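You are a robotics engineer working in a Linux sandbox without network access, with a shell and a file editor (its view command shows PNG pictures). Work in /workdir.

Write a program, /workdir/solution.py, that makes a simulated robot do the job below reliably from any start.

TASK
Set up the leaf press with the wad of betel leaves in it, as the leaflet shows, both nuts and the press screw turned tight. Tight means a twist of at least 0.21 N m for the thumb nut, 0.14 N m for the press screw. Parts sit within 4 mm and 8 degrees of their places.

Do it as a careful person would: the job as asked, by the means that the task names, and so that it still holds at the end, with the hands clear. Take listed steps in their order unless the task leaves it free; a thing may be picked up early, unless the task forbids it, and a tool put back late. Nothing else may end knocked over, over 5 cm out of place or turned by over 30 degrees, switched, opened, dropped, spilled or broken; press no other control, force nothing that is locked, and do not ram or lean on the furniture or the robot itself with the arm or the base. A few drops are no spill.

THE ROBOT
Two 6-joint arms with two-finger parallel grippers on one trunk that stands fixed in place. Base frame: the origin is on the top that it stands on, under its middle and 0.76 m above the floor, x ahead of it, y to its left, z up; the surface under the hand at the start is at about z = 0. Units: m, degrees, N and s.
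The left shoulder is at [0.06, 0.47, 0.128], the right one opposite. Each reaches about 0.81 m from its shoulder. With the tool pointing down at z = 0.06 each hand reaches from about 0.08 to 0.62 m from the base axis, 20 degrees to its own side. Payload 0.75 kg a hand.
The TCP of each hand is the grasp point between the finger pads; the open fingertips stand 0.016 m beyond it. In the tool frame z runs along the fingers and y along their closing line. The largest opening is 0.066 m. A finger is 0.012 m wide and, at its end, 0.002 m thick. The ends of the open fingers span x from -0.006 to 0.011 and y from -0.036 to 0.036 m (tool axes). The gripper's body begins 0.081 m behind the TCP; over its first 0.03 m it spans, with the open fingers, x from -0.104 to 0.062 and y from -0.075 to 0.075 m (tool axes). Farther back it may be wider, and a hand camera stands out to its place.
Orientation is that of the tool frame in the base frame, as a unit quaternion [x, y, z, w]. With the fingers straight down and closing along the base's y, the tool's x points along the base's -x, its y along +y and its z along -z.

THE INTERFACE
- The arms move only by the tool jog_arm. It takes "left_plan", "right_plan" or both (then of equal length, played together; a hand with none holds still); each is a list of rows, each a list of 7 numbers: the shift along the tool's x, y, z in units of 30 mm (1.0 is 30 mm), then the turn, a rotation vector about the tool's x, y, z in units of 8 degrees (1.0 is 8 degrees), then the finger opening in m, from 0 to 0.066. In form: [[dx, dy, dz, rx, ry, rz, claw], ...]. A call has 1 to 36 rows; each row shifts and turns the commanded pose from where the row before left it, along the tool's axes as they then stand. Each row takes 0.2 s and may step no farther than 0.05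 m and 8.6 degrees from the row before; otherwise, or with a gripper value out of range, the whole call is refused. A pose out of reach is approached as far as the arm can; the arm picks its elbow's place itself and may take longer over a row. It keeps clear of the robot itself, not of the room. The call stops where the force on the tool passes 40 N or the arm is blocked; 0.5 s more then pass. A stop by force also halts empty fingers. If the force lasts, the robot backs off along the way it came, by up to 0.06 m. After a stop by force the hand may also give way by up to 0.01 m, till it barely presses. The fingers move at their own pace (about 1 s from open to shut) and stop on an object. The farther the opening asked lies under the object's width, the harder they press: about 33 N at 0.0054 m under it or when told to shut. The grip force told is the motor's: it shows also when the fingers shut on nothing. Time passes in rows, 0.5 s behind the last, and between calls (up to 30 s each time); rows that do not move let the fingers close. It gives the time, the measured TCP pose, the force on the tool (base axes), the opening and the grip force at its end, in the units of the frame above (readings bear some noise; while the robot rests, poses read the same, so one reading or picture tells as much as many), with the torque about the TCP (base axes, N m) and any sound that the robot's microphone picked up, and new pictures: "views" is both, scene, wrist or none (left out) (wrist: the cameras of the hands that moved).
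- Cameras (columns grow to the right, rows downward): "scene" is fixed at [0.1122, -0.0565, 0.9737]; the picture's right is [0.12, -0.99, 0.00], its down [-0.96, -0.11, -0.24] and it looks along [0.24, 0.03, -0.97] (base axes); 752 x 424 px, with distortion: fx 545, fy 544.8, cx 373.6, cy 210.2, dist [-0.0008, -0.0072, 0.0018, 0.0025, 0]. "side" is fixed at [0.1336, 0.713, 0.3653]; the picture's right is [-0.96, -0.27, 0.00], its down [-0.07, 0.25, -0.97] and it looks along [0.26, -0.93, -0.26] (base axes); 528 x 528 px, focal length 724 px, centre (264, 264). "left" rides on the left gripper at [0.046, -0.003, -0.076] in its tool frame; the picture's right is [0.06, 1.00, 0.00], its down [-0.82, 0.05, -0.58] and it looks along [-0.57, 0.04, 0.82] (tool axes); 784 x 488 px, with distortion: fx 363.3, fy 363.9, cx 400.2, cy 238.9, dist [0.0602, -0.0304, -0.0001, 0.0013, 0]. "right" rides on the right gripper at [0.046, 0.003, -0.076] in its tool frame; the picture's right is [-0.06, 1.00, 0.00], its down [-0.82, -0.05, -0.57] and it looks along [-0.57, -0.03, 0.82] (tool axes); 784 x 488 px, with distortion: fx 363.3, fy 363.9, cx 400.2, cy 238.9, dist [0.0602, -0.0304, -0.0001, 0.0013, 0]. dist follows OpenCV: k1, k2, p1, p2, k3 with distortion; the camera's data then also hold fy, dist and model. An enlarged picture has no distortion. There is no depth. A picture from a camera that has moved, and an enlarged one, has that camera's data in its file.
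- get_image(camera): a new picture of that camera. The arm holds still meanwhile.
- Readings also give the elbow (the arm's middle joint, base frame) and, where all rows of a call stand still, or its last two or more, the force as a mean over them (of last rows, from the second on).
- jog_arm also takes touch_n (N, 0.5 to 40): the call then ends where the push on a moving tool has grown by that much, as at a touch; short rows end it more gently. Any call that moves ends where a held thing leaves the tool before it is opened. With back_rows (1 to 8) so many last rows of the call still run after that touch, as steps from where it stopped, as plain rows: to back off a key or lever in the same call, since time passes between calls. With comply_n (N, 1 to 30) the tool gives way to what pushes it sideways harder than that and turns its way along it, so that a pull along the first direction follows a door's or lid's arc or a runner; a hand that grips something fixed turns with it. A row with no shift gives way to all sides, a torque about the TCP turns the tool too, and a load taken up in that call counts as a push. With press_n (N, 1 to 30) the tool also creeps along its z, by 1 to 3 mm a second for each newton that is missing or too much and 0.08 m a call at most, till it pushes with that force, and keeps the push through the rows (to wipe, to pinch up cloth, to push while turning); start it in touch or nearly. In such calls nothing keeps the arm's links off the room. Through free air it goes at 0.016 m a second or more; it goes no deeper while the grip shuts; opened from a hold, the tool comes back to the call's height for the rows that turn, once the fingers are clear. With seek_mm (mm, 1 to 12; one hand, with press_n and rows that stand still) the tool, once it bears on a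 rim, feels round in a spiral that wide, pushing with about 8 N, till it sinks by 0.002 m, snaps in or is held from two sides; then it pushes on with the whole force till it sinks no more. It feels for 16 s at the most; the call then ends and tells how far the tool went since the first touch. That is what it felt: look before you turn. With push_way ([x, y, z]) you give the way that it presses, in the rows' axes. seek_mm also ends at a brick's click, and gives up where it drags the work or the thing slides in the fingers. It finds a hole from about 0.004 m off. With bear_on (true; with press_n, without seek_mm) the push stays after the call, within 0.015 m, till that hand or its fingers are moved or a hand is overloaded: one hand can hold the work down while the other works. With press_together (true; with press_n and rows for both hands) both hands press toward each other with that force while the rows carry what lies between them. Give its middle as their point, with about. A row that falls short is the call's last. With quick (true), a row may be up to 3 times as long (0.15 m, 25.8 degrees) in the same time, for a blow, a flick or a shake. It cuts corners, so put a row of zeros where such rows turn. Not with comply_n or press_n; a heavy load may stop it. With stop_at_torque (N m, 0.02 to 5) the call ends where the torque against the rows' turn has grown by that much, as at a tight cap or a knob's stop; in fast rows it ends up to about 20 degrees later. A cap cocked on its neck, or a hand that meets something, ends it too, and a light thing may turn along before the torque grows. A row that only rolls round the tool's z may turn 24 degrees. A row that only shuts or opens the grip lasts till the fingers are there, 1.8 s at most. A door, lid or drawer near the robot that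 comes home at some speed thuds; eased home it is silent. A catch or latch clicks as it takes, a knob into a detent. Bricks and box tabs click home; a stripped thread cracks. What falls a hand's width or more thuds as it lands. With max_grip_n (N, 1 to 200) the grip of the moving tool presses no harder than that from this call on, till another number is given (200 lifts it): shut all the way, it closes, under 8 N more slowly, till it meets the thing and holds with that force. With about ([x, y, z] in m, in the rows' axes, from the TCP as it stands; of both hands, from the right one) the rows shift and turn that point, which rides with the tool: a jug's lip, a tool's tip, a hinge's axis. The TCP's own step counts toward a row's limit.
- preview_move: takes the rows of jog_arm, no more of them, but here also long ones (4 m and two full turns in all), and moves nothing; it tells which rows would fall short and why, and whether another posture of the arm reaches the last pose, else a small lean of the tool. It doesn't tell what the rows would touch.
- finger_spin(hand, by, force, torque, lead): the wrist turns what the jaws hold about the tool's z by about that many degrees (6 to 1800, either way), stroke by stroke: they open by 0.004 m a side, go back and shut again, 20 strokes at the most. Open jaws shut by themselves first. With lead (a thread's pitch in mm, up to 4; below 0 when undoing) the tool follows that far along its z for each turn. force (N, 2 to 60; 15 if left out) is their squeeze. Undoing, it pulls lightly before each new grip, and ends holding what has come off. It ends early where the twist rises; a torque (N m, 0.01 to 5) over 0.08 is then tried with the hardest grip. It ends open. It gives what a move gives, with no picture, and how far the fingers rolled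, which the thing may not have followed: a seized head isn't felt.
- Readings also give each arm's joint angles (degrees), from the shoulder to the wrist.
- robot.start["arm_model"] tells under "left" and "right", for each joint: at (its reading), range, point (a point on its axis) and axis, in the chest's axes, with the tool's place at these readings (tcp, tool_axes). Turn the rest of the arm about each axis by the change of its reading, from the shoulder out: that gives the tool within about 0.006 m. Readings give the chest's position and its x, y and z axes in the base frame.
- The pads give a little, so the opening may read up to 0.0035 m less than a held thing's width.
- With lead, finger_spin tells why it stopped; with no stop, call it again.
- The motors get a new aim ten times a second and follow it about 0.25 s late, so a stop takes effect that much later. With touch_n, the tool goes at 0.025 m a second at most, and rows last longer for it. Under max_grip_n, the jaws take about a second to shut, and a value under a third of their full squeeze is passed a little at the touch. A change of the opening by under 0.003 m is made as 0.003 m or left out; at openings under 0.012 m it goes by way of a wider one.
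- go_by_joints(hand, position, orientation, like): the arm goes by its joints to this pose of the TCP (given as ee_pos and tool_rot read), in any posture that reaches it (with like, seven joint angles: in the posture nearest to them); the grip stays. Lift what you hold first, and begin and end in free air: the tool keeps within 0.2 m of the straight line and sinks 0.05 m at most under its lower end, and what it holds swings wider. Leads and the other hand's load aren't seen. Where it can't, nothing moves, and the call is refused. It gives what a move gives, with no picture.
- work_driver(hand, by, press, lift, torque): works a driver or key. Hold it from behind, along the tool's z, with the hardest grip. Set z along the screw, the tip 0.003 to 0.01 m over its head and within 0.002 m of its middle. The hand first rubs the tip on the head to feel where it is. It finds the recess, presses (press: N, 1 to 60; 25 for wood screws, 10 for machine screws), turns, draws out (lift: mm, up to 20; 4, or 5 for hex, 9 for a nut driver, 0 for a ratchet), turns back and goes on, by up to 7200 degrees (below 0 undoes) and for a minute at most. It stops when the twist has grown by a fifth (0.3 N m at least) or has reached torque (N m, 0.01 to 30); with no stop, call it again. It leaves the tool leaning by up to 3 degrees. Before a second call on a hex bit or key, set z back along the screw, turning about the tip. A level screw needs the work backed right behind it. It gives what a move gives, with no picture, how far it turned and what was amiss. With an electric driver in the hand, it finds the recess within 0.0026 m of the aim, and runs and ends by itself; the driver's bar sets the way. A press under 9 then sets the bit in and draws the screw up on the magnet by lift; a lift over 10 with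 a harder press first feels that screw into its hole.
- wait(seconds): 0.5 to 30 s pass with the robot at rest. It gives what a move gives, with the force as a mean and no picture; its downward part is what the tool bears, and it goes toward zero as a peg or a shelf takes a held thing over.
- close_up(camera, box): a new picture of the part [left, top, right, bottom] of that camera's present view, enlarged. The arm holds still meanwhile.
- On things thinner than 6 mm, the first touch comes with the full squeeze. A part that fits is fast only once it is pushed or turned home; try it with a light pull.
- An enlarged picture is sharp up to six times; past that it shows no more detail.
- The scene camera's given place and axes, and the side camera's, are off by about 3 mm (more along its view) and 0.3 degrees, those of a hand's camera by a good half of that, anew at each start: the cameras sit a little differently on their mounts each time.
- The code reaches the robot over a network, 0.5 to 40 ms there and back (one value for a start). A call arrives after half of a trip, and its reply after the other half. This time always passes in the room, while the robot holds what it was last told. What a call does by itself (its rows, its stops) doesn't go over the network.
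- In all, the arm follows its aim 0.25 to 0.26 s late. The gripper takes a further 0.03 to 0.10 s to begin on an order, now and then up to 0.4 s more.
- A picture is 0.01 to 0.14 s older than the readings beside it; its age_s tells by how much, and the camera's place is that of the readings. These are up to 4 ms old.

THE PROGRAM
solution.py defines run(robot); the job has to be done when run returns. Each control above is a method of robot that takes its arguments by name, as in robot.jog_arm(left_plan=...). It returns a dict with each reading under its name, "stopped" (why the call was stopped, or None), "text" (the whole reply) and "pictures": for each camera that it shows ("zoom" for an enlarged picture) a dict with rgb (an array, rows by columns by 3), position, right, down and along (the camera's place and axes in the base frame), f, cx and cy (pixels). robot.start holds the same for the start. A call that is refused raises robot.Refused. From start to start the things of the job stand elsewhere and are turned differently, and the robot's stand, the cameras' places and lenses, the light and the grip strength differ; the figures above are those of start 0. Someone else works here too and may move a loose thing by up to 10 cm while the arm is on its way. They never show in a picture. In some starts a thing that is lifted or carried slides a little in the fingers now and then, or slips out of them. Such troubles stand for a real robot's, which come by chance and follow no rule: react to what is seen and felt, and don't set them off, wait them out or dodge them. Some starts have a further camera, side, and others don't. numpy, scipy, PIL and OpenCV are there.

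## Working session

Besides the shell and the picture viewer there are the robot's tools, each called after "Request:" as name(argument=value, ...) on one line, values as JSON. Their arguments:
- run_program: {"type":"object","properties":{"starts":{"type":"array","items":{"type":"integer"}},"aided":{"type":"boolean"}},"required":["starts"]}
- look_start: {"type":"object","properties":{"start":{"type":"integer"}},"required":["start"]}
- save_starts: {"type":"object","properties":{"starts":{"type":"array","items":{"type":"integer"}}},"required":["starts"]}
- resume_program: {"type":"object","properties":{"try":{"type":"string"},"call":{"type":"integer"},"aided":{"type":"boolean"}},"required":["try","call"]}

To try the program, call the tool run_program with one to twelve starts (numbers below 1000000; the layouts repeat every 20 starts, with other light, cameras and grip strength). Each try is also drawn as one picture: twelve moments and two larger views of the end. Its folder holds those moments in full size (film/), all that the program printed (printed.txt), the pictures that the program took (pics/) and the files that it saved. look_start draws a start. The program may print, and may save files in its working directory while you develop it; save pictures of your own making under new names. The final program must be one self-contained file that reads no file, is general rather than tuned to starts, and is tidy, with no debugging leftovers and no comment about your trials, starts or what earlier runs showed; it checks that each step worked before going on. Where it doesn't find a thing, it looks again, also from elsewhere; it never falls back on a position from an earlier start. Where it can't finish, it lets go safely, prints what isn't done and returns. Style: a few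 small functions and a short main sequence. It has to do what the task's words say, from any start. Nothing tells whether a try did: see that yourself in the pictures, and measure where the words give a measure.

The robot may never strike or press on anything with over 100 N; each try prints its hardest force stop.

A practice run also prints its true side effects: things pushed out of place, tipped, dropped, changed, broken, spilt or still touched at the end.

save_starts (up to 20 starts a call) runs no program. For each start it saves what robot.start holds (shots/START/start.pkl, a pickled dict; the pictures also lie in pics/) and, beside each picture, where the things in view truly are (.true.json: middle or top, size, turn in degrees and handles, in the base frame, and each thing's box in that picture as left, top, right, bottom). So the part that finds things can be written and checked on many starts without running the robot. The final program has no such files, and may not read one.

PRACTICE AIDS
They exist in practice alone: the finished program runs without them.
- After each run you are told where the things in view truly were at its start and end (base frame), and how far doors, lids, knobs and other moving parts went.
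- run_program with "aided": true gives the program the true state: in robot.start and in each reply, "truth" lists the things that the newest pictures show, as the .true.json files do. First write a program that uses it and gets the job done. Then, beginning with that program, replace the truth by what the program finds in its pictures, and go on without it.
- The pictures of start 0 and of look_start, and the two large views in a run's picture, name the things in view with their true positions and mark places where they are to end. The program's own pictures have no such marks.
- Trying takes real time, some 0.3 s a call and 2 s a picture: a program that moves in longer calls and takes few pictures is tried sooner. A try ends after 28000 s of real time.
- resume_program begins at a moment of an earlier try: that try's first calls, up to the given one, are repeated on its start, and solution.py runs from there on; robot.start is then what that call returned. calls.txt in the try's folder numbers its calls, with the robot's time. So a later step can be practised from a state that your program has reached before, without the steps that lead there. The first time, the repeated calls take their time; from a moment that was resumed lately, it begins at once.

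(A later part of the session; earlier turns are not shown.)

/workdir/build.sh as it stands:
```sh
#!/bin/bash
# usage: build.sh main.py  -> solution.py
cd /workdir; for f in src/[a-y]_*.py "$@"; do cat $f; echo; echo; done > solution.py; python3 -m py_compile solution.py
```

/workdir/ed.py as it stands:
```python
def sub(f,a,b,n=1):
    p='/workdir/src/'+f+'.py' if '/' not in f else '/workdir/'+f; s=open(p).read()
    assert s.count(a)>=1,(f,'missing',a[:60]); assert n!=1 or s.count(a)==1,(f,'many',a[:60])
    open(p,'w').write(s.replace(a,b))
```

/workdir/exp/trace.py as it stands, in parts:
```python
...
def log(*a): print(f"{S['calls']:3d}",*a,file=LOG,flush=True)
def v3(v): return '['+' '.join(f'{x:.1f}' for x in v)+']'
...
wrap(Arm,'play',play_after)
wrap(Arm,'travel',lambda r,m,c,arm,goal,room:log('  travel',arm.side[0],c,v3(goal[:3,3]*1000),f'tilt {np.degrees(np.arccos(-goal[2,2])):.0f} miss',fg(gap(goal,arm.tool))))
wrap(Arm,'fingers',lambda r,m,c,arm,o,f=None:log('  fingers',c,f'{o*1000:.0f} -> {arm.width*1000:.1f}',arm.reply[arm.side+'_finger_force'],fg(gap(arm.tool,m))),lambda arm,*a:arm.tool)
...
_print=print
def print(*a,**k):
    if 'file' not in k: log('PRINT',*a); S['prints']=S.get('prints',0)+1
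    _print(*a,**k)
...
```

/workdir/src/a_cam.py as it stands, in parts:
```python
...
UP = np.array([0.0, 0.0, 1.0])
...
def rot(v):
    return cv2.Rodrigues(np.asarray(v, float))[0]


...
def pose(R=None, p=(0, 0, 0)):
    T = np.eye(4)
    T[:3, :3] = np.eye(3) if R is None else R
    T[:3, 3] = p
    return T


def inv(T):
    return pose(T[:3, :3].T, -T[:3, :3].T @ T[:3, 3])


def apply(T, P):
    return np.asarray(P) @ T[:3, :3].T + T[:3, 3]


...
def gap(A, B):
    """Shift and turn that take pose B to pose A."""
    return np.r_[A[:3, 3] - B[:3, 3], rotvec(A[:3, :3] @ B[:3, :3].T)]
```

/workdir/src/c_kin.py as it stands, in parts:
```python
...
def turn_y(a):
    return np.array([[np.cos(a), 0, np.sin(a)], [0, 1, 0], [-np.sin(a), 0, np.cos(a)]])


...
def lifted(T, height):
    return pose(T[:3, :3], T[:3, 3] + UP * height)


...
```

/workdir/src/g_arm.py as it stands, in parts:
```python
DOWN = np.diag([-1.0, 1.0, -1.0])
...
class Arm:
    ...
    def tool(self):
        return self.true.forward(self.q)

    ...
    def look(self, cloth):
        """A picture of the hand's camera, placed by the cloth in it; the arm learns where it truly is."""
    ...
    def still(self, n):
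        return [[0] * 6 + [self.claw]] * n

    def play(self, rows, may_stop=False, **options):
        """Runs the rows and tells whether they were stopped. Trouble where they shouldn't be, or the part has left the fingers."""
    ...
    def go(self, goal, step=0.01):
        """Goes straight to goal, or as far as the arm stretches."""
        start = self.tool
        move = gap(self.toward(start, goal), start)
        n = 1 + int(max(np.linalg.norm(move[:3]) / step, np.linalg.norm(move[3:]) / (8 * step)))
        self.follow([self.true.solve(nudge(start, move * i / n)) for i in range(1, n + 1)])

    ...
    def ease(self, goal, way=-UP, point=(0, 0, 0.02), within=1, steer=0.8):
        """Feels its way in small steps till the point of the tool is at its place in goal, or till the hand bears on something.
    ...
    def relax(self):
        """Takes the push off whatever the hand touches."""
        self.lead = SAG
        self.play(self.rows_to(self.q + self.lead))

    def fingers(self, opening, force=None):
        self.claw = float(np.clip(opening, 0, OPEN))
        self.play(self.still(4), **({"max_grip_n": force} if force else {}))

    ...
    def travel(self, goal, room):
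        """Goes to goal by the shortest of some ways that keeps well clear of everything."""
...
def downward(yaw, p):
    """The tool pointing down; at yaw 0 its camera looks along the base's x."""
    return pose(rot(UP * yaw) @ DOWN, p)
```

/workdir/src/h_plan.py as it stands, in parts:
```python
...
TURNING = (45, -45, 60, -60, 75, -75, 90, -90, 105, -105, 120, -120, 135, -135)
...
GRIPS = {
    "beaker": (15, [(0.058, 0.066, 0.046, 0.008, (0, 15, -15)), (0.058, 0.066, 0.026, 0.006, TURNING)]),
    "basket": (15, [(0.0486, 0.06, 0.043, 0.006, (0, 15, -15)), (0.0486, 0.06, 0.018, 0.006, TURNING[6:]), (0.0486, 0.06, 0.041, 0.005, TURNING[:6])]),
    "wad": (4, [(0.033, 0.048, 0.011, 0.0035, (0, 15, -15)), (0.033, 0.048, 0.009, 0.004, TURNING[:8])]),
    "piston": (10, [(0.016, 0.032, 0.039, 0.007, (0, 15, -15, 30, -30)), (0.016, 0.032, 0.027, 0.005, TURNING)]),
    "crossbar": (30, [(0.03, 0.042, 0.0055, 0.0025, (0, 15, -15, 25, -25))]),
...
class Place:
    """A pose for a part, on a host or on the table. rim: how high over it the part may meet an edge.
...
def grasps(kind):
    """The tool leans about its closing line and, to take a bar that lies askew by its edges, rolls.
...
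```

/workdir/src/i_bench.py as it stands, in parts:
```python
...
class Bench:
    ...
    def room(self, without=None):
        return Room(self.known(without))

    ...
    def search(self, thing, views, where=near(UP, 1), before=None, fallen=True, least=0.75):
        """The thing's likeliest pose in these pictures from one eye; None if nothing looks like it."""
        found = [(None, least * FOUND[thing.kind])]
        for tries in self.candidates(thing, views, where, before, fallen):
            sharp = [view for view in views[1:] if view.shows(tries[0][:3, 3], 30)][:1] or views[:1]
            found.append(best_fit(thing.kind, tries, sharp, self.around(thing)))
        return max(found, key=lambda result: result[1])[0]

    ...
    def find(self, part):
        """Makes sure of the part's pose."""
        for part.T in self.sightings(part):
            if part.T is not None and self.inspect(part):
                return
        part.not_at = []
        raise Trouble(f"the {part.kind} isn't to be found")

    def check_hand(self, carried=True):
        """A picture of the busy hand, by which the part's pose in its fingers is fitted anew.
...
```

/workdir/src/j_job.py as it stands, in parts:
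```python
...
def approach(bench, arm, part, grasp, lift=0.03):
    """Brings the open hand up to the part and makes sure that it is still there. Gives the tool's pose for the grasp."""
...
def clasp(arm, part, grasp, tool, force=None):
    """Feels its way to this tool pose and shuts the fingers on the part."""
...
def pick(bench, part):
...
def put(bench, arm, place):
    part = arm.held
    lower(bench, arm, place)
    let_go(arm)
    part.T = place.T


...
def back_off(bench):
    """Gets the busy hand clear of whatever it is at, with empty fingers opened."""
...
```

```bash
cd /workdir && cat > exp/drop.py <<'E'
RESUME=('025_start20',92)
VARS=[dict(relax=0),dict(roll=4),dict(roll=-4),dict(force=1),dict(wider=.0035),dict(lean=1)]
def mount(bench,wad):
    S['part']=wad; S['pcap']=99; S['cap']=1700; arm=bench.arms[0]; out=open('drops.txt','w')
    spot=np.array([.33,.135,.008]); bad=0
    tw=lambda:[t for t in S['truth'] if 'wad' in t['name']][0]
    for n in range(8*len(VARS)):
        v=VARS[n%len(VARS)]; ends=v.get('ends',.0075)
        GRIPS['wad']=(v.get('force',4),[(0.033,0.048,ends+.0035,0.0035,(0,15,-15)),(0.033,0.048,0.009,0.004,TURNING[:8])])
        try:
            bench.find(wad)
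            if abs(wad.T[2,2])<.9:
                log('ON ITS SIDE'); pick(bench,wad); put(bench,bench.busy,Place(pose(p=spot))); bench.find(wad)
            if wad.T[2,2]<0: wad.T=wad.T@pose(turn_y(np.pi),(0,0,.0177))
            g=grasps('wad')[v.get('lean',0) if n else 1]
            clasp(arm,wad,g,approach(bench,arm,wad,g))
            arm.held,wad.in_hand,wad.T=wad,inv(arm.tool)@wad.T,None
            bench.check_hand(carried=False); arm.go(lifted(arm.tool,.045))
            T=downward(-np.pi/2,(0,0,0))@pose(g.T[:3,:3].T@DOWN).T@pose(rot([np.radians(v.get('roll',0)),0,0]))@wad.in_hand; T[:3,3]=spot+UP*.04
            arm.travel(lifted(T,.008)@inv(wad.in_hand),bench.room()); arm.go(T@inv(wad.in_hand)); arm.look(bench.cloth)
            a=tw(); w=arm.width; H=apply(wad.in_hand,UP*.009)
            if v.get('relax',1): arm.relax()
            else: arm.play(arm.still(8))
            arm.held=None; T0=arm.tool; arm.fingers(arm.width+v.get('wider',.01)); mv=gap(arm.tool,T0)[:3]@T0[:3,:3]; arm.look(bench.cloth); b=tw()
            d=(np.array(b['centre'])-a['centre'])*1000
            _print(v,n,f'w{w*1000:.1f} z{H[2]*1000:.0f}','t',a['tilt'],'>',b['tilt'],'hand',v3(mv*1000),'moved',v3((d@arm.tool[:3,:3])[:2]),file=out,flush=True)
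            arm.fingers(.048); wad.T=pose(p=np.array(b['centre'])+(.004,-.009,-.009))
        except Trouble as e:
            _print(v,n,'trouble',e,file=out,flush=True); back_off(bench); bad+=1
            if bad>5: break
    raise SystemError
E
sed -i 's/np.degrees(np.arccos(-goal\[2,2\]))/np.degrees(np.arccos(min(1,-goal[2,2])))/' exp/trace.py; ./build.sh exp/trace.py exp/drop.py && echo ok
```

```text
ok
```

Request:
resume_program(try="025_start20", call=92, aided=true)

```text
start 20: the program ran to its end; ended at 1913 s after 1476 calls; force stops 0; side effects: none; picture: runs/030_start20/film.png
truly, at the start (base frame, m): leaf press frame middle [0.325, -0.035, 0.072], turned -57.0 degrees; juice beaker middle [0.239, 0.132, 0.034], turned 110.0 degrees; strainer basket middle [0.321, 0.149, 0.033], turned -89.0 degrees; betel leaf wad middle [0.485, 0.177, 0.017], turned 10.0 degrees; piston middle [0.474, 0.084, 0.027], turned 63.0 degrees; crossbar middle [0.2, -0.274, 0.019], turned 168.0 degrees; thumb nut middle [0.378, -0.257, 0.015], turned 36.0 degrees; thumb nut middle [0.393, -0.191, 0.015], turned -28.0 degrees; press screw middle [0.5, -0.254, 0.029], turned 112.0 degrees; strainer board middle [0.346, 0.15, 0.004], turned -89.0 degrees; crossbar board middle [0.355, -0.238, 0.017], turned -90.0 degrees; steel cup of fennel seeds middle [0.38, -0.35, 0.02], turned -90.0 degrees; fresh betel leaf middle [0.397, 0.316, 0.005], its own corners [[0.359, 0.355, 0.005], [0.345, 0.306, 0.006], [0.402, 0.29, 0.005], [0.416, 0.337, 0.004]], 100% lying open; fresh betel leaf middle [0.321, 0.355, 0.005], its own corners [[0.297, 0.298, 0.004], [0.355, 0.304, 0.005], [0.325, 0.42, 0.004], [0.321, 0.42, 0.004]], 100% lying open;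 steel cup of rock sugar middle [0.47, -0.355, 0.02], turned -90.0 degrees; steel thali middle [0.37, 0.36, 0.012], turned -90.0 degrees
truly, at the end (base frame, m): leaf press frame middle [0.325, -0.035, 0.072], turned -57.0 degrees; juice beaker middle [0.325, -0.036, 0.042], turned 31.0 degrees; strainer basket middle [0.326, -0.037, 0.063], turned -166.0 degrees; betel leaf wad middle [0.33, 0.127, 0.017], turned 143.0 degrees; piston middle [0.474, 0.084, 0.026], turned 64.0 degrees; crossbar middle [0.2, -0.274, 0.019], turned 168.0 degrees; thumb nut middle [0.378, -0.257, 0.015], turned 36.0 degrees; thumb nut middle [0.393, -0.191, 0.015], turned -28.0 degrees; press screw middle [0.5, -0.254, 0.029], turned 112.0 degrees; strainer board middle [0.345, 0.147, 0.004], turned -87.0 degrees; fresh betel leaf middle [0.397, 0.316, 0.005], its own corners [[0.359, 0.355, 0.005], [0.345, 0.306, 0.006], [0.402, 0.29, 0.005], [0.416, 0.337, 0.004]], 100% lying open; fresh betel leaf middle [0.321, 0.355, 0.005], its own corners [[0.297, 0.298, 0.004], [0.355, 0.304, 0.005], [0.325, 0.42, 0.004], [0.321, 0.42, 0.004]], 100% lying open; steel thali middle [0.37, 0.36, 0.012], turned -90.0 degrees; fresh betel leaf middle [0.399, 0.394, 0.005], its own corners [[0.341, 0.411, 0.004], [0.356, 0.352, 0.006], [0.412, 0.362, 0.005], [0.395, 0.429, 0.004]], 100% lying open; steel cup of cardamom pods middle [0.415, -0.435, 0.02], turned -90.0 degrees; steel cup of fennel seeds middle [0.38, -0.35, 0.02], turned -90.0 degrees
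dev cap
```

```bash
cd /workdir && sort -s -k1,2 runs/030_start20/drops.txt | cut -c1-120
```

```text
{'force': 1} 3 w32.5 z15 t 180 > 180 hand [-0.6 0.7 -0.3] moved [4.9 -4.8]
{'force': 1} 9 w32.5 z16 t 180 > 180 hand [0.3 -0.1 0.5] moved [1.1 -1.2]
{'force': 1} 15 w32.5 z15 t 0 > 0 hand [-0.2 -0.3 -0.1] moved [13.1 -32.8]
{'force': 1} 21 w32.5 z14 t 0 > 0 hand [-0.1 -0.4 -0.0] moved [-3.9 4.4]
{'force': 1} 27 w32.9 z15 t 1 > 0 hand [-0.0 -0.3 -0.0] moved [6.5 -1.1]
{'force': 1} 33 w32.5 z14 t 180 > 180 hand [-0.2 -0.5 -0.2] moved [-0.9 -4.8]
{'force': 1} 39 w32.5 z15 t 180 > 180 hand [0.0 -0.9 -0.2] moved [1.1 -2.0]
{'force': 1} 45 w32.5 z15 t 180 > 180 hand [-0.1 -0.5 -0.3] moved [-0.8 -4.0]
{'lean': 1} 5 w31.9 z14 t 179 > 180 hand [-0.5 0.2 -0.1] moved [-2.4 -4.9]
{'lean': 1} 11 w31.6 z16 t 180 > 180 hand [-0.2 -0.1 -0.0] moved [-10.3 2.9]
{'lean': 1} 17 w31.3 z15 t 1 > 180 hand [-0.1 -0.2 -0.3] moved [38.0 -14.1]
{'lean': 1} 23 w32.5 z14 t 0 > 0 hand [0.0 -0.3 -0.1] moved [4.7 5.0]
{'lean': 1} 29 w32.5 z16 t 1 > 180 hand [0.2 -0.5 -0.2] moved [26.1 -35.0]
{'lean': 1} 35 w31.6 z14 t 180 > 180 hand [0.2 -0.9 0.4] moved [-7.9 -3.9]
{'lean': 1} 41 w31.9 z14 t 179 > 180 hand [-0.3 -0.6 -0.1] moved [-2.9 0.2]
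{'lean': 1} 47 w31.6 z18 t 1 > 0 hand [0.1 -1.0 -0.3] moved [-28.1 3.2]
{'relax': 0} 0 w32.2 z12 t 1 > 0 hand [-0.0 0.3 0.8] moved [-26.7 -34.4]
{'relax': 0} 6 w32.5 z15 t 179 > 180 hand [0.5 -0.7 1.3] moved [0.1 2.1]
{'relax': 0} 12 w32.5 z15 t 180 > 180 hand [0.0 -0.1 0.1] moved [0.0 -6.8]
{'relax': 0} 18 w31.6 z16 t 180 > 180 hand [0.3 0.1 0.6] moved [-14.9 -8.0]
{'relax': 0} 24 w31.3 z15 t 1 > 180 hand [1.2 0.5 1.5] moved [-29.2 -28.0]
{'relax': 0} 30 w31.9 z17 t 180 > 180 hand [-0.1 0.4 0.4] moved [4.2 2.9]
{'relax': 0} 36 w32.5 z14 t 180 > 180 hand [-0.1 -0.5 0.1] moved [9.1 -7.1]
{'relax': 0} 42 w32.5 z14 t 180 > 180 hand [-0.2 0.7 -0.1] moved [1.4 -5.3]
{'roll': -4} 2 w32.5 z15 t 176 > 90 hand [-0.3 -0.2 -0.2] moved [12.0 31.7]
{'roll': -4} 8 w31.9 z16 t 176 > 180 hand [-0.7 -0.2 0.5] moved [-1.0 20.1]
{'roll': -4} 14 w32.5 z12 t 4 > 0 hand [-0.2 -0.3 -0.0] moved [-1.1 -4.7]
{'roll': -4} 20 w31.9 z15 t 4 > 0 hand [-0.1 -0.7 -0.4] moved [11.8 37.3]
{'roll': -4} 26 w31.6 z16 t 4 > 0 hand [0.1 0.4 -0.6] moved [3.3 13.7]
{'roll': -4} 32 w31.3 z13 t 175 > 180 hand [-0.2 -0.5 -0.4] moved [15.4 -4.0]
{'roll': -4} 38 w31.9 z16 t 176 > 90 hand [-0.2 -0.5 -0.2] moved [-0.8 6.5]
{'roll': -4} 44 w32.5 z14 t 176 > 90 hand [-0.1 -0.5 -0.1] moved [2.0 -6.3]
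{'roll': 4} 1 w31.6 z15 t 4 > 90 hand [0.7 -1.0 -0.1] moved [1.9 -8.9]
{'roll': 4} 7 w32.2 z16 t 176 > 180 hand [-0.8 0.7 -0.1] moved [10.2 -51.3]
{'roll': 4} 13 w31.9 z16 t 176 > 90 hand [0.8 -0.9 -0.4] moved [11.9 -2.7]
{'roll': 4} 19 w31.3 z14 t 176 > 0 hand [0.4 -1.0 0.1] moved [-14.9 20.9]
{'roll': 4} 25 w31.6 z15 t 176 > 90 hand [-0.2 -0.5 -0.2] moved [0.2 -13.8]
{'roll': 4} 31 w31.6 z15 t 176 > 90 hand [-0.1 -0.0 -0.3] moved [-3.0 -1.9]
{'roll': 4} 37 w32.2 z16 t 176 > 180 hand [-0.4 -0.7 -0.2] moved [14.1 -49.4]
{'roll': 4} 43 w31.3 z14 t 176 > 90 hand [0.1 -1.1 0.1] moved [1.9 -9.5]
{'wider': 0.0035} 4 w32.5 z17 t 180 > 180 hand [-0.6 0.4 -0.2] moved [-4.0 1.0]
{'wider': 0.0035} 10 w31.3 z16 t 180 > 180 hand [0.1 0.2 -0.2] moved [1.0 -0.8]
{'wider': 0.0035} 16 w31.9 z16 t 1 > 0 hand [-0.6 -0.5 -0.1] moved [0.2 -0.1]
{'wider': 0.0035} 22 w31.9 z16 t 0 > 0 hand [-0.3 -0.5 -0.1] moved [-20.7 -7.9]
{'wider': 0.0035} 28 w32.5 z16 t 0 > 0 hand [-0.1 -0.4 -0.1] moved [2.2 -6.1]
{'wider': 0.0035} 34 w32.5 z15 t 179 > 180 hand [0.2 -0.9 0.1] moved [0.8 -0.7]
{'wider': 0.0035} 40 w32.5 z14 t 179 > 180 hand [0.1 -0.5 -0.1] moved [-1.4 -10.3]
{'wider': 0.0035} 46 w32.5 z13 t 180 > 0 hand [-0.1 -0.5 -0.0] moved [17.1 -39.0]
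```

```bash
cd /workdir && cat > /tmp/e.py <<'E'
from ed import sub
f='exp/drop.py'
sub(f,"VARS=[dict(relax=0),dict(roll=4),dict(roll=-4),dict(force=1),dict(wider=.0035),dict(lean=1)]","VARS=[dict(a=1,force=3,then=1),dict(b=1,force=1,ends=.013),dict(c=1,force=1,wider=.0035),dict(d=1,force=1,ends=.003)]")
sub(f,"range(8*len(VARS))","range(13*len(VARS))")
sub(f,"S['cap']=1700","S['cap']=2000")
sub(f,"v.get('roll',0)","v.get('roll',-.5)")
sub(f,"arm.go(T@inv(wad.in_hand)); arm.look(bench.cloth)","arm.look(bench.cloth); arm.ease(T@inv(wad.in_hand)); arm.look(bench.cloth)")
sub(f,"            if v.get('relax',1)","            if 'then' in v: arm.fingers(0,v['then'])\n            if v.get('relax',1)")
sub(f,"_print(v,n,f'w","_print(list(v)[0],n,f'roll {np.degrees(T0[2,1]):.1f} lean {np.degrees(T0[2,0]):.1f} F{F} w")
sub(f,"arm.held=None; T0","F=arm.reply['left_finger_force']; arm.held=None; T0")
sub(f,"'hand',v3(mv*1000),","")
E
./py /tmp/e.py && ./build.sh exp/trace.py exp/drop.py && echo ok
```

```text
ok
```

Request:
resume_program(try="025_start20", call=92, aided=true)

```text
start 20: the program ran to its end; ended at 1862 s after 1558 calls; force stops 0; side effects: none; picture: runs/031_start20/film.png
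truly, at the start (base frame, m): leaf press frame middle [0.325, -0.035, 0.072], turned -57.0 degrees; juice beaker middle [0.239, 0.132, 0.034], turned 110.0 degrees; strainer basket middle [0.321, 0.149, 0.033], turned -89.0 degrees; betel leaf wad middle [0.485, 0.177, 0.017], turned 10.0 degrees; piston middle [0.474, 0.084, 0.027], turned 63.0 degrees; crossbar middle [0.2, -0.274, 0.019], turned 168.0 degrees; thumb nut middle [0.378, -0.257, 0.015], turned 36.0 degrees; thumb nut middle [0.393, -0.191, 0.015], turned -28.0 degrees; press screw middle [0.5, -0.254, 0.029], turned 112.0 degrees; strainer board middle [0.346, 0.15, 0.004], turned -89.0 degrees; crossbar board middle [0.355, -0.238, 0.017], turned -90.0 degrees; steel cup of fennel seeds middle [0.38, -0.35, 0.02], turned -90.0 degrees; fresh betel leaf middle [0.397, 0.316, 0.005], its own corners [[0.359, 0.355, 0.005], [0.345, 0.306, 0.006], [0.402, 0.29, 0.005], [0.416, 0.337, 0.004]], 100% lying open; fresh betel leaf middle [0.321, 0.355, 0.005], its own corners [[0.297, 0.298, 0.004], [0.355, 0.304, 0.005], [0.325, 0.42, 0.004], [0.321, 0.42, 0.004]], 100% lying open; steel cup of rock sugar middle [0.47, -0.355, 0.02], turned -90.0 degrees; steel thali middle [0.37, 0.36, 0.012], turned -90.0 degrees
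truly, at the end (base frame, m): leaf press frame middle [0.325, -0.035, 0.072], turned -57.0 degrees; juice beaker middle [0.325, -0.036, 0.042], turned 31.0 degrees; strainer basket middle [0.326, -0.037, 0.063], turned -166.0 degrees; betel leaf wad middle [0.328, 0.149, 0.017], turned -42.0 degrees; piston middle [0.475, 0.083, 0.027], turned 63.0 degrees; crossbar middle [0.2, -0.274, 0.019], turned 168.0 degrees; thumb nut middle [0.378, -0.257, 0.015], turned 36.0 degrees; thumb nut middle [0.393, -0.191, 0.015], turned -28.0 degrees; press screw middle [0.5, -0.254, 0.029], turned 112.0 degrees; strainer board middle [0.347, 0.15, 0.004], turned -89.0 degrees; fresh betel leaf middle [0.397, 0.316, 0.005], its own corners [[0.359, 0.355, 0.005], [0.345, 0.306, 0.006], [0.402, 0.29, 0.005], [0.416, 0.337, 0.004]], 100% lying open; fresh betel leaf middle [0.321, 0.355, 0.005], its own corners [[0.297, 0.298, 0.004], [0.355, 0.304, 0.005], [0.325, 0.42, 0.004], [0.321, 0.42, 0.004]], 100% lying open; steel thali middle [0.37, 0.36, 0.012], turned -90.0 degrees; fresh betel leaf middle [0.399, 0.394, 0.005], its own corners [[0.341, 0.411, 0.004], [0.356, 0.352, 0.006], [0.412, 0.362, 0.005], [0.395, 0.429, 0.004]], 100% lying open; steel cup of cardamom pods middle [0.415, -0.435, 0.02], turned -90.0 degrees; steel cup of fennel seeds middle [0.38, -0.35, 0.02], turned -90.0 degrees
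dev cap
```

```bash
cd /workdir && sort -s -k1,1 runs/031_start20/drops.txt | cut -c1-100
```

```text
a 0 roll 0.3 lean 14.9 F3.6 w31.6 z16 t 1 > 0 moved [-11.7 -7.2]
a 4 roll 0.4 lean 0.1 F3.4 w31.9 z16 t 1 > 0 moved [-2.9 -1.5]
a 8 roll 0.2 lean 0.3 F1.5 w32.2 z16 t 1 > 0 moved [-2.1 3.7]
a 12 roll 0.4 lean 0.6 F2.8 w32.5 z16 t 1 > 0 moved [10.6 -3.5]
a 16 roll 0.1 lean 0.5 F2.9 w32.5 z15 t 1 > 0 moved [3.7 -12.9]
a 20 roll -0.2 lean 0.2 F4.0 w31.6 z17 t 180 > 180 moved [0.1 -8.8]
a 24 roll 0.2 lean 0.3 F3.4 w31.6 z16 t 1 > 0 moved [6.6 1.0]
a 28 roll 0.0 lean 0.3 F3.1 w32.5 z17 t 179 > 180 moved [8.8 -3.9]
a 36 roll 0.4 lean 0.2 F1.6 w32.5 z16 t 179 > 180 moved [7.9 -1.1]
a 40 roll 0.5 lean -0.4 F2.5 w32.5 z15 t 179 > 180 moved [-9.8 6.6]
a 44 roll 0.3 lean 0.5 F2.5 w32.2 z16 t 179 > 180 moved [8.9 -23.4]
a 48 roll 0.2 lean 0.4 F1.6 w32.9 z16 t 180 > 180 moved [-1.2 1.9]
b 1 roll 0.2 lean 0.3 F2.7 w32.5 z20 t 0 > 0 moved [-10.2 -35.3]
b 5 roll 0.4 lean 0.1 F2.1 w32.5 z20 t 1 > 0 moved [3.9 5.8]
b 9 roll 0.0 lean 0.5 F2.1 w32.9 z21 t 1 > 0 moved [-1.4 22.0]
b 13 roll 0.1 lean 0.2 F3.3 w32.2 z22 t 1 > 0 moved [-1.1 8.9]
b 17 roll 0.4 lean 0.1 F1.3 w32.9 z18 t 1 > 0 moved [5.9 11.8]
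b 21 roll -0.1 lean 0.5 F1.9 w32.5 z20 t 179 > 90 moved [2.7 12.9]
b 25 roll 0.6 lean -0.4 F2.5 w32.5 z22 t 0 > 0 moved [-2.7 -41.2]
b 29 roll 0.1 lean 0.3 F2.5 w32.2 z21 t 179 > 180 moved [1.9 -2.0]
b 33 roll 0.3 lean -0.1 F1.2 w32.5 z23 t 179 > 90 moved [1.0 12.8]
b 41 roll 0.5 lean 0.5 F3.0 w32.5 z20 t 179 > 90 moved [4.6 10.8]
b 45 roll 0.2 lean 0.6 F0.8 w32.5 z22 t 179 > 180 moved [-1.4 -0.1]
b 49 roll 0.4 lean 0.1 F3.6 w31.6 z21 t 179 > 180 moved [5.8 4.8]
c 2 roll 0.5 lean -0.0 F1.3 w32.9 z16 t 0 > 0 moved [-0.2 -1.2]
c 6 roll 0.3 lean 0.2 F1.8 w32.9 z17 t 1 > 0 moved [2.7 14.8]
c 10 roll 0.2 lean 0.4 F1.9 w32.5 z17 t 1 > 0 moved [18.8 1.8]
c 14 roll 0.3 lean -0.2 F1.5 w32.9 z15 t 1 > 0 moved [-0.7 1.9]
c 18 roll 0.0 lean 0.5 F2.8 w32.5 z16 t 1 > 180 moved [44.8 -20.8]
c 22 roll 0.5 lean -0.1 F2.9 w32.5 z16 t 1 > 0 moved [0.1 2.6]
c 26 roll 0.3 lean 0.1 F2.0 w32.2 z16 t 0 > 0 moved [0.0 0.8]
c 30 roll 0.1 lean 0.3 F2.4 w32.9 z17 t 179 > 180 moved [-0.2 -1.0]
c 34 roll 0.1 lean 0.0 F2.4 w32.5 z17 t 179 > 180 moved [7.3 -7.3]
c 38 roll 0.4 lean 0.1 F2.0 w32.2 z17 t 180 > 180 moved [7.9 9.9]
c 42 roll 0.2 lean 0.1 F2.3 w32.5 z14 t 180 > 180 moved [-0.0 -1.1]
c 46 roll 0.4 lean 0.3 F2.6 w32.5 z16 t 179 > 180 moved [3.9 -1.3]
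c 50 roll 0.3 lean 0.1 F3.0 w32.5 z15 t 179 > 180 moved [-3.0 0.9]
d 3 roll 0.4 lean 0.1 F1.1 w32.5 z10 t 1 > 0 moved [1.1 -6.3]
d 7 roll 0.5 lean -0.1 F2.1 w32.5 z12 t 1 > 0 moved [-2.9 -33.3]
d 11 roll 0.1 lean 0.3 F0.7 w32.5 z12 t 1 > 0 moved [2.8 9.9]
d 15 roll 0.4 lean -0.1 F2.2 w32.5 z11 t 1 > 0 moved [4.1 -9.2]
d 19 roll 0.5 lean -0.2 F2.8 w32.5 z9 t 179 > 180 moved [-3.0 -41.3]
d 23 roll 0.2 lean 0.2 F1.4 w32.9 z11 t 1 > 0 moved [-2.2 -0.0]
d 27 roll 0.0 lean 0.2 F2.0 w32.9 z12 t 1 > 180 moved [34.8 -25.8]
d 31 roll 0.4 lean -0.1 F2.9 w32.5 z12 t 180 > 68 moved [-2.9 -14.2]
d 35 roll -0.2 lean -0.1 F1.2 w32.9 z12 t 180 > 180 moved [3.0 2.0]
d 39 roll 1.1 lean -0.3 F1.5 w32.9 z12 t 179 > 180 moved [11.2 -34.7]
d 43 roll 0.5 lean 0.4 F2.9 w32.5 z9 t 179 > 180 moved [11.8 -8.3]
d 47 roll 0.4 lean 0.7 F2.3 w32.2 z11 t 179 > 180 moved [5.7 -11.3]
d 51 roll 0.1 lean 0.6 F2.0 w32.2 z11 t 179 > 180 moved [1.7 3.0]
{'a': 1, 'force': 3, 'then': 1} 32 trouble the wad isn't where it was
{'b': 1, 'force': 1, 'ends': 0.013} 37 trouble stopped in row 4 (left hand): the held thing left the
```

```bash
cd /workdir
cat > t_force.py <<'E'
import re,glob,numpy as np,collections
M=collections.defaultdict(list); N=collections.defaultdict(list)
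for r in sorted(glob.glob('/workdir/runs/02[35]*/log.txt')):
    L=open(r).readlines(); kind=None; out=[]
    for i,l in enumerate(L):
        m=re.search(r'=== MOUNT (\w+)',l)
        if m: kind=m[1]
        if 'seek moved' in l: out.append(kind+' '+l.split('moved')[1].split(']')[0]+']')
        if ' ease ' not in l: continue
        st=np.array(re.findall(r'(-?[\d.]+)/([\d.]+)/(-?\d+)',l),float).reshape(-1,3)
        free=i+1<len(L) and ('fingers clasp' in L[i+1] or 'check_hand' in L[i+1])
        for a,b in zip(st,st[1:]):
            if free and b[0]>3: (M if a[0]-b[0]>.8 else N)[r.split('/')[3]].append(int(b[2]))
    print(r.split('/')[3],'seeks:',out)
for k in M: print(k,'moving',np.percentile(M[k],[5,50,95,99,100]),'stuck',np.percentile(N[k] or [0],[50,95,100]))
E
./py t_force.py; ./py t_stud.py | awk '{print $1,$2,$3,$4,$6,$7,$8,$9,$10,$11,$12,$13,$14,$15,$16}' | tail -45
```

```text
023_start21 seeks: []
023_start23 seeks: []
023_start24 seeks: []
023_start25 seeks: []
023_start27 seeks: []
023_start28 seeks: []
025_start20 seeks: ['crossbar  [0.4 -2.4 -26.0]']
025_start22 seeks: ['crossbar  [-1.3 2.1 -7.7]', 'screw  [4.0 -4.1 -20.2]']
025_start26 seeks: ['nut  [-0.7 2.3 -12.9]']
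025_start33 seeks: []
025_start36 seeks: []
025_start37 seeks: []
023_start21 moving [0. 3. 4. 4. 4.] stuck [-4.   0.8  2. ]
023_start23 moving [1.15 2.5  4.   4.   4.  ] stuck [0. 0. 0.]
023_start24 moving [2. 3. 4. 4. 4.] stuck [-4.   -0.25  2.  ]
023_start25 moving [0.95 2.   4.   4.   4.  ] stuck [-3.  -2.4 -2. ]
023_start27 moving [1.9 2.  4.  4.  4. ] stuck [-3.   6.8  8. ]
023_start28 moving [2. 3. 4. 4. 4.] stuck [-3.5  4.   4. ]
025_start20 moving [0. 2. 3. 4. 4.] stuck [-3.   1.3  3. ]
025_start22 moving [1.   3.   3.   3.56 4.  ] stuck [-4.    2.25  3.  ]
025_start26 moving [0. 3. 4. 4. 4.] stuck [-4. -2.  1.]
025_start33 moving [2. 3. 4. 4. 4.] stuck [-4. -3. -3.]
025_start36 moving [-0.1   2.5   3.55  3.91  4.  ] stuck [-2. -1. -1.]
025_start37 moving [1.7  2.   3.15 3.83 4.  ] stuck [-3. -3. -3.]
025_start20 317 h29 lean1 0.39/0.38 [ 0.50 0.50] loc 0.46/0.70 [ 0.60 0.60]  
025_start20 322 h12 lean1 0.38/0.36 [ 1.10 0.00] loc 0.00/0.00 [ 1.10 0.00]  
025_start20 454 h28 lean20 0.20/0.22 [-0.30 -0.70] loc 0.00/0.00 [-0.30 -0.70]    
025_start20 458 h11 lean20 0.27/0.17 [-0.20 -0.00] loc 0.59/0.32 [-0.10 0.00]    
025_start22 305 h27 lean1 0.32/0.12 [-0.60 0.10] loc 0.55/0.57 [-0.80 0.60]    
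025_start22 311 h12 lean1 0.32/0.09 [-0.40 -0.20] loc 0.00/0.00 [-0.40 -0.20]    
025_start22 452 h27 lean19 0.24/0.21 [ 0.50 0.20] loc 0.54/0.19 [ 0.40 0.10]  
025_start22 455 h11 lean13 0.42/0.24 [ 0.30 0.30] loc 0.29/0.21 [ 0.10 -0.20]  
025_start26 279 h28 lean34 0.14/0.21 [ 0.90 -0.60] loc 0.44/0.91 [ 0.70 -0.20]  
025_start26 282 h12 lean33 0.14/0.28 [ 0.90 -1.20] loc 0.35/0.91 [ 0.80 -0.90]  
025_start26 420 h30 lean34 0.00/0.00 [-1.80 -2.20] loc 0.37/0.93 [-0.60 -0.30]    
025_start26 423 h12 lean34 0.00/0.00 [-1.80 -1.50] loc 0.38/0.90 [-0.70 -1.10]    
025_start33 247 h26 lean0 0.44/0.43 [-0.40 0.30] loc 0.66/0.70 [-0.40 0.50]    
025_start33 251 h12 lean0 0.43/0.42 [-0.30 0.20] loc 0.00/0.00 [-0.30 0.20]    
025_start33 846 h27 lean33 0.00/0.00 [-0.20 -1.10] loc 0.61/0.92 [-0.30 -0.10]    
025_start33 851 h10 lean33 0.00/0.00 [-0.10 -0.80] loc 0.54/0.90 [-0.20 -0.00]    
023_start21 228 h28 lean1 0.33/0.13 [ 1.00 -1.70] loc 0.43/0.61 [ 0.70 -1.40]  
023_start21 232 h10 lean5 0.31/0.09 [ 0.90 -1.70] loc 0.52/0.41 [ 0.60 -1.10]  
023_start21 444 h21 lean45 0.00/0.00 [ 0.20 0.30] loc 0.46/0.90 [ 0.00 -0.10]  
023_start21 449 h12 lean45 0.00/0.00 [ 0.30 0.50] loc 0.50/0.90 [ 0.30 -0.00]  
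023_start23 231 h29 lean20 0.15/0.15 [ 0.50 0.00] loc 0.43/0.91 [ 0.50 0.10]  
023_start23 235 h11 lean20 0.15/0.26 [ 0.10 -0.10] loc 0.53/0.78 [ 0.40 0.10]  
023_start24 297 h27 lean1 0.32/0.12 [ 0.60 0.00] loc 0.63/0.78 [ 0.50 0.20]  
023_start24 301 h11 lean1 0.31/0.09 [ 1.10 -0.20] loc 0.43/0.15 [ 1.00 -0.10]  
023_start24 429 h26 lean2 0.31/0.16 [-0.70 0.00] loc 0.44/0.58 [-0.50 0.20]    
023_start24 435 h12 lean0 0.34/0.12 [-0.60 -0.50] loc 0.66/0.21 [-0.30 -0.10]    
023_start25 229 h28 lean1 0.24/0.11 [-0.20 -0.10] loc 0.55/0.74 [-0.10 0.10]    
023_start25 232 h12 lean1 0.24/0.08 [ 0.50 -0.20] loc 0.00/0.00 [ 0.50 -0.20]  
023_start27 223 h28 lean1 0.37/0.39 [ 0.30 -0.90] loc 0.49/0.76 [ 0.40 -0.60]  
023_start27 227 h12 lean1 0.36/0.38 [ 0.30 -1.30] loc 0.00/0.00 [ 0.10 -0.90]  
023_start27 544 h25 lean21 0.00/0.00 [ 0.20 -3.20] loc 0.12/0.92 [-0.60 -5.20]   
023_start27 548 h12 lean21 0.07/0.04 [-2.30 -2.70] loc 0.40/0.84 [-2.10 -2.50]    
023_start27 588 h-3 lean11 0.44/0.34 [-1.20 2.20] loc 0.37/0.51 [-1.20 1.80]    
023_start27 591 h25 lean20 0.18/0.21 [ 0.50 1.50] loc 0.22/0.23 [ 0.20 1.30]  
023_start27 594 h11 lean12 0.38/0.25 [-1.60 0.50] loc 0.00/0.00 [-1.60 0.50]    
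023_start28 267 h27 lean1 0.37/0.43 [ 0.50 0.70] loc 0.51/0.70 [ 0.70 0.70]  
023_start28 271 h11 lean1 0.38/0.40 [ 0.40 0.80] loc 0.00/0.00 [ 0.40 0.80]  
023_start28 459 h26 lean20 0.27/0.31 [ 0.80 -0.50] loc 0.00/0.00 [ 0.80 -0.50]  
023_start28 463 h10 lean21 0.28/0.28 [ 0.30 -0.60] loc 0.62/0.52 [ 0.10 -0.60]  
[ 1.38 1.31 0.43           
```

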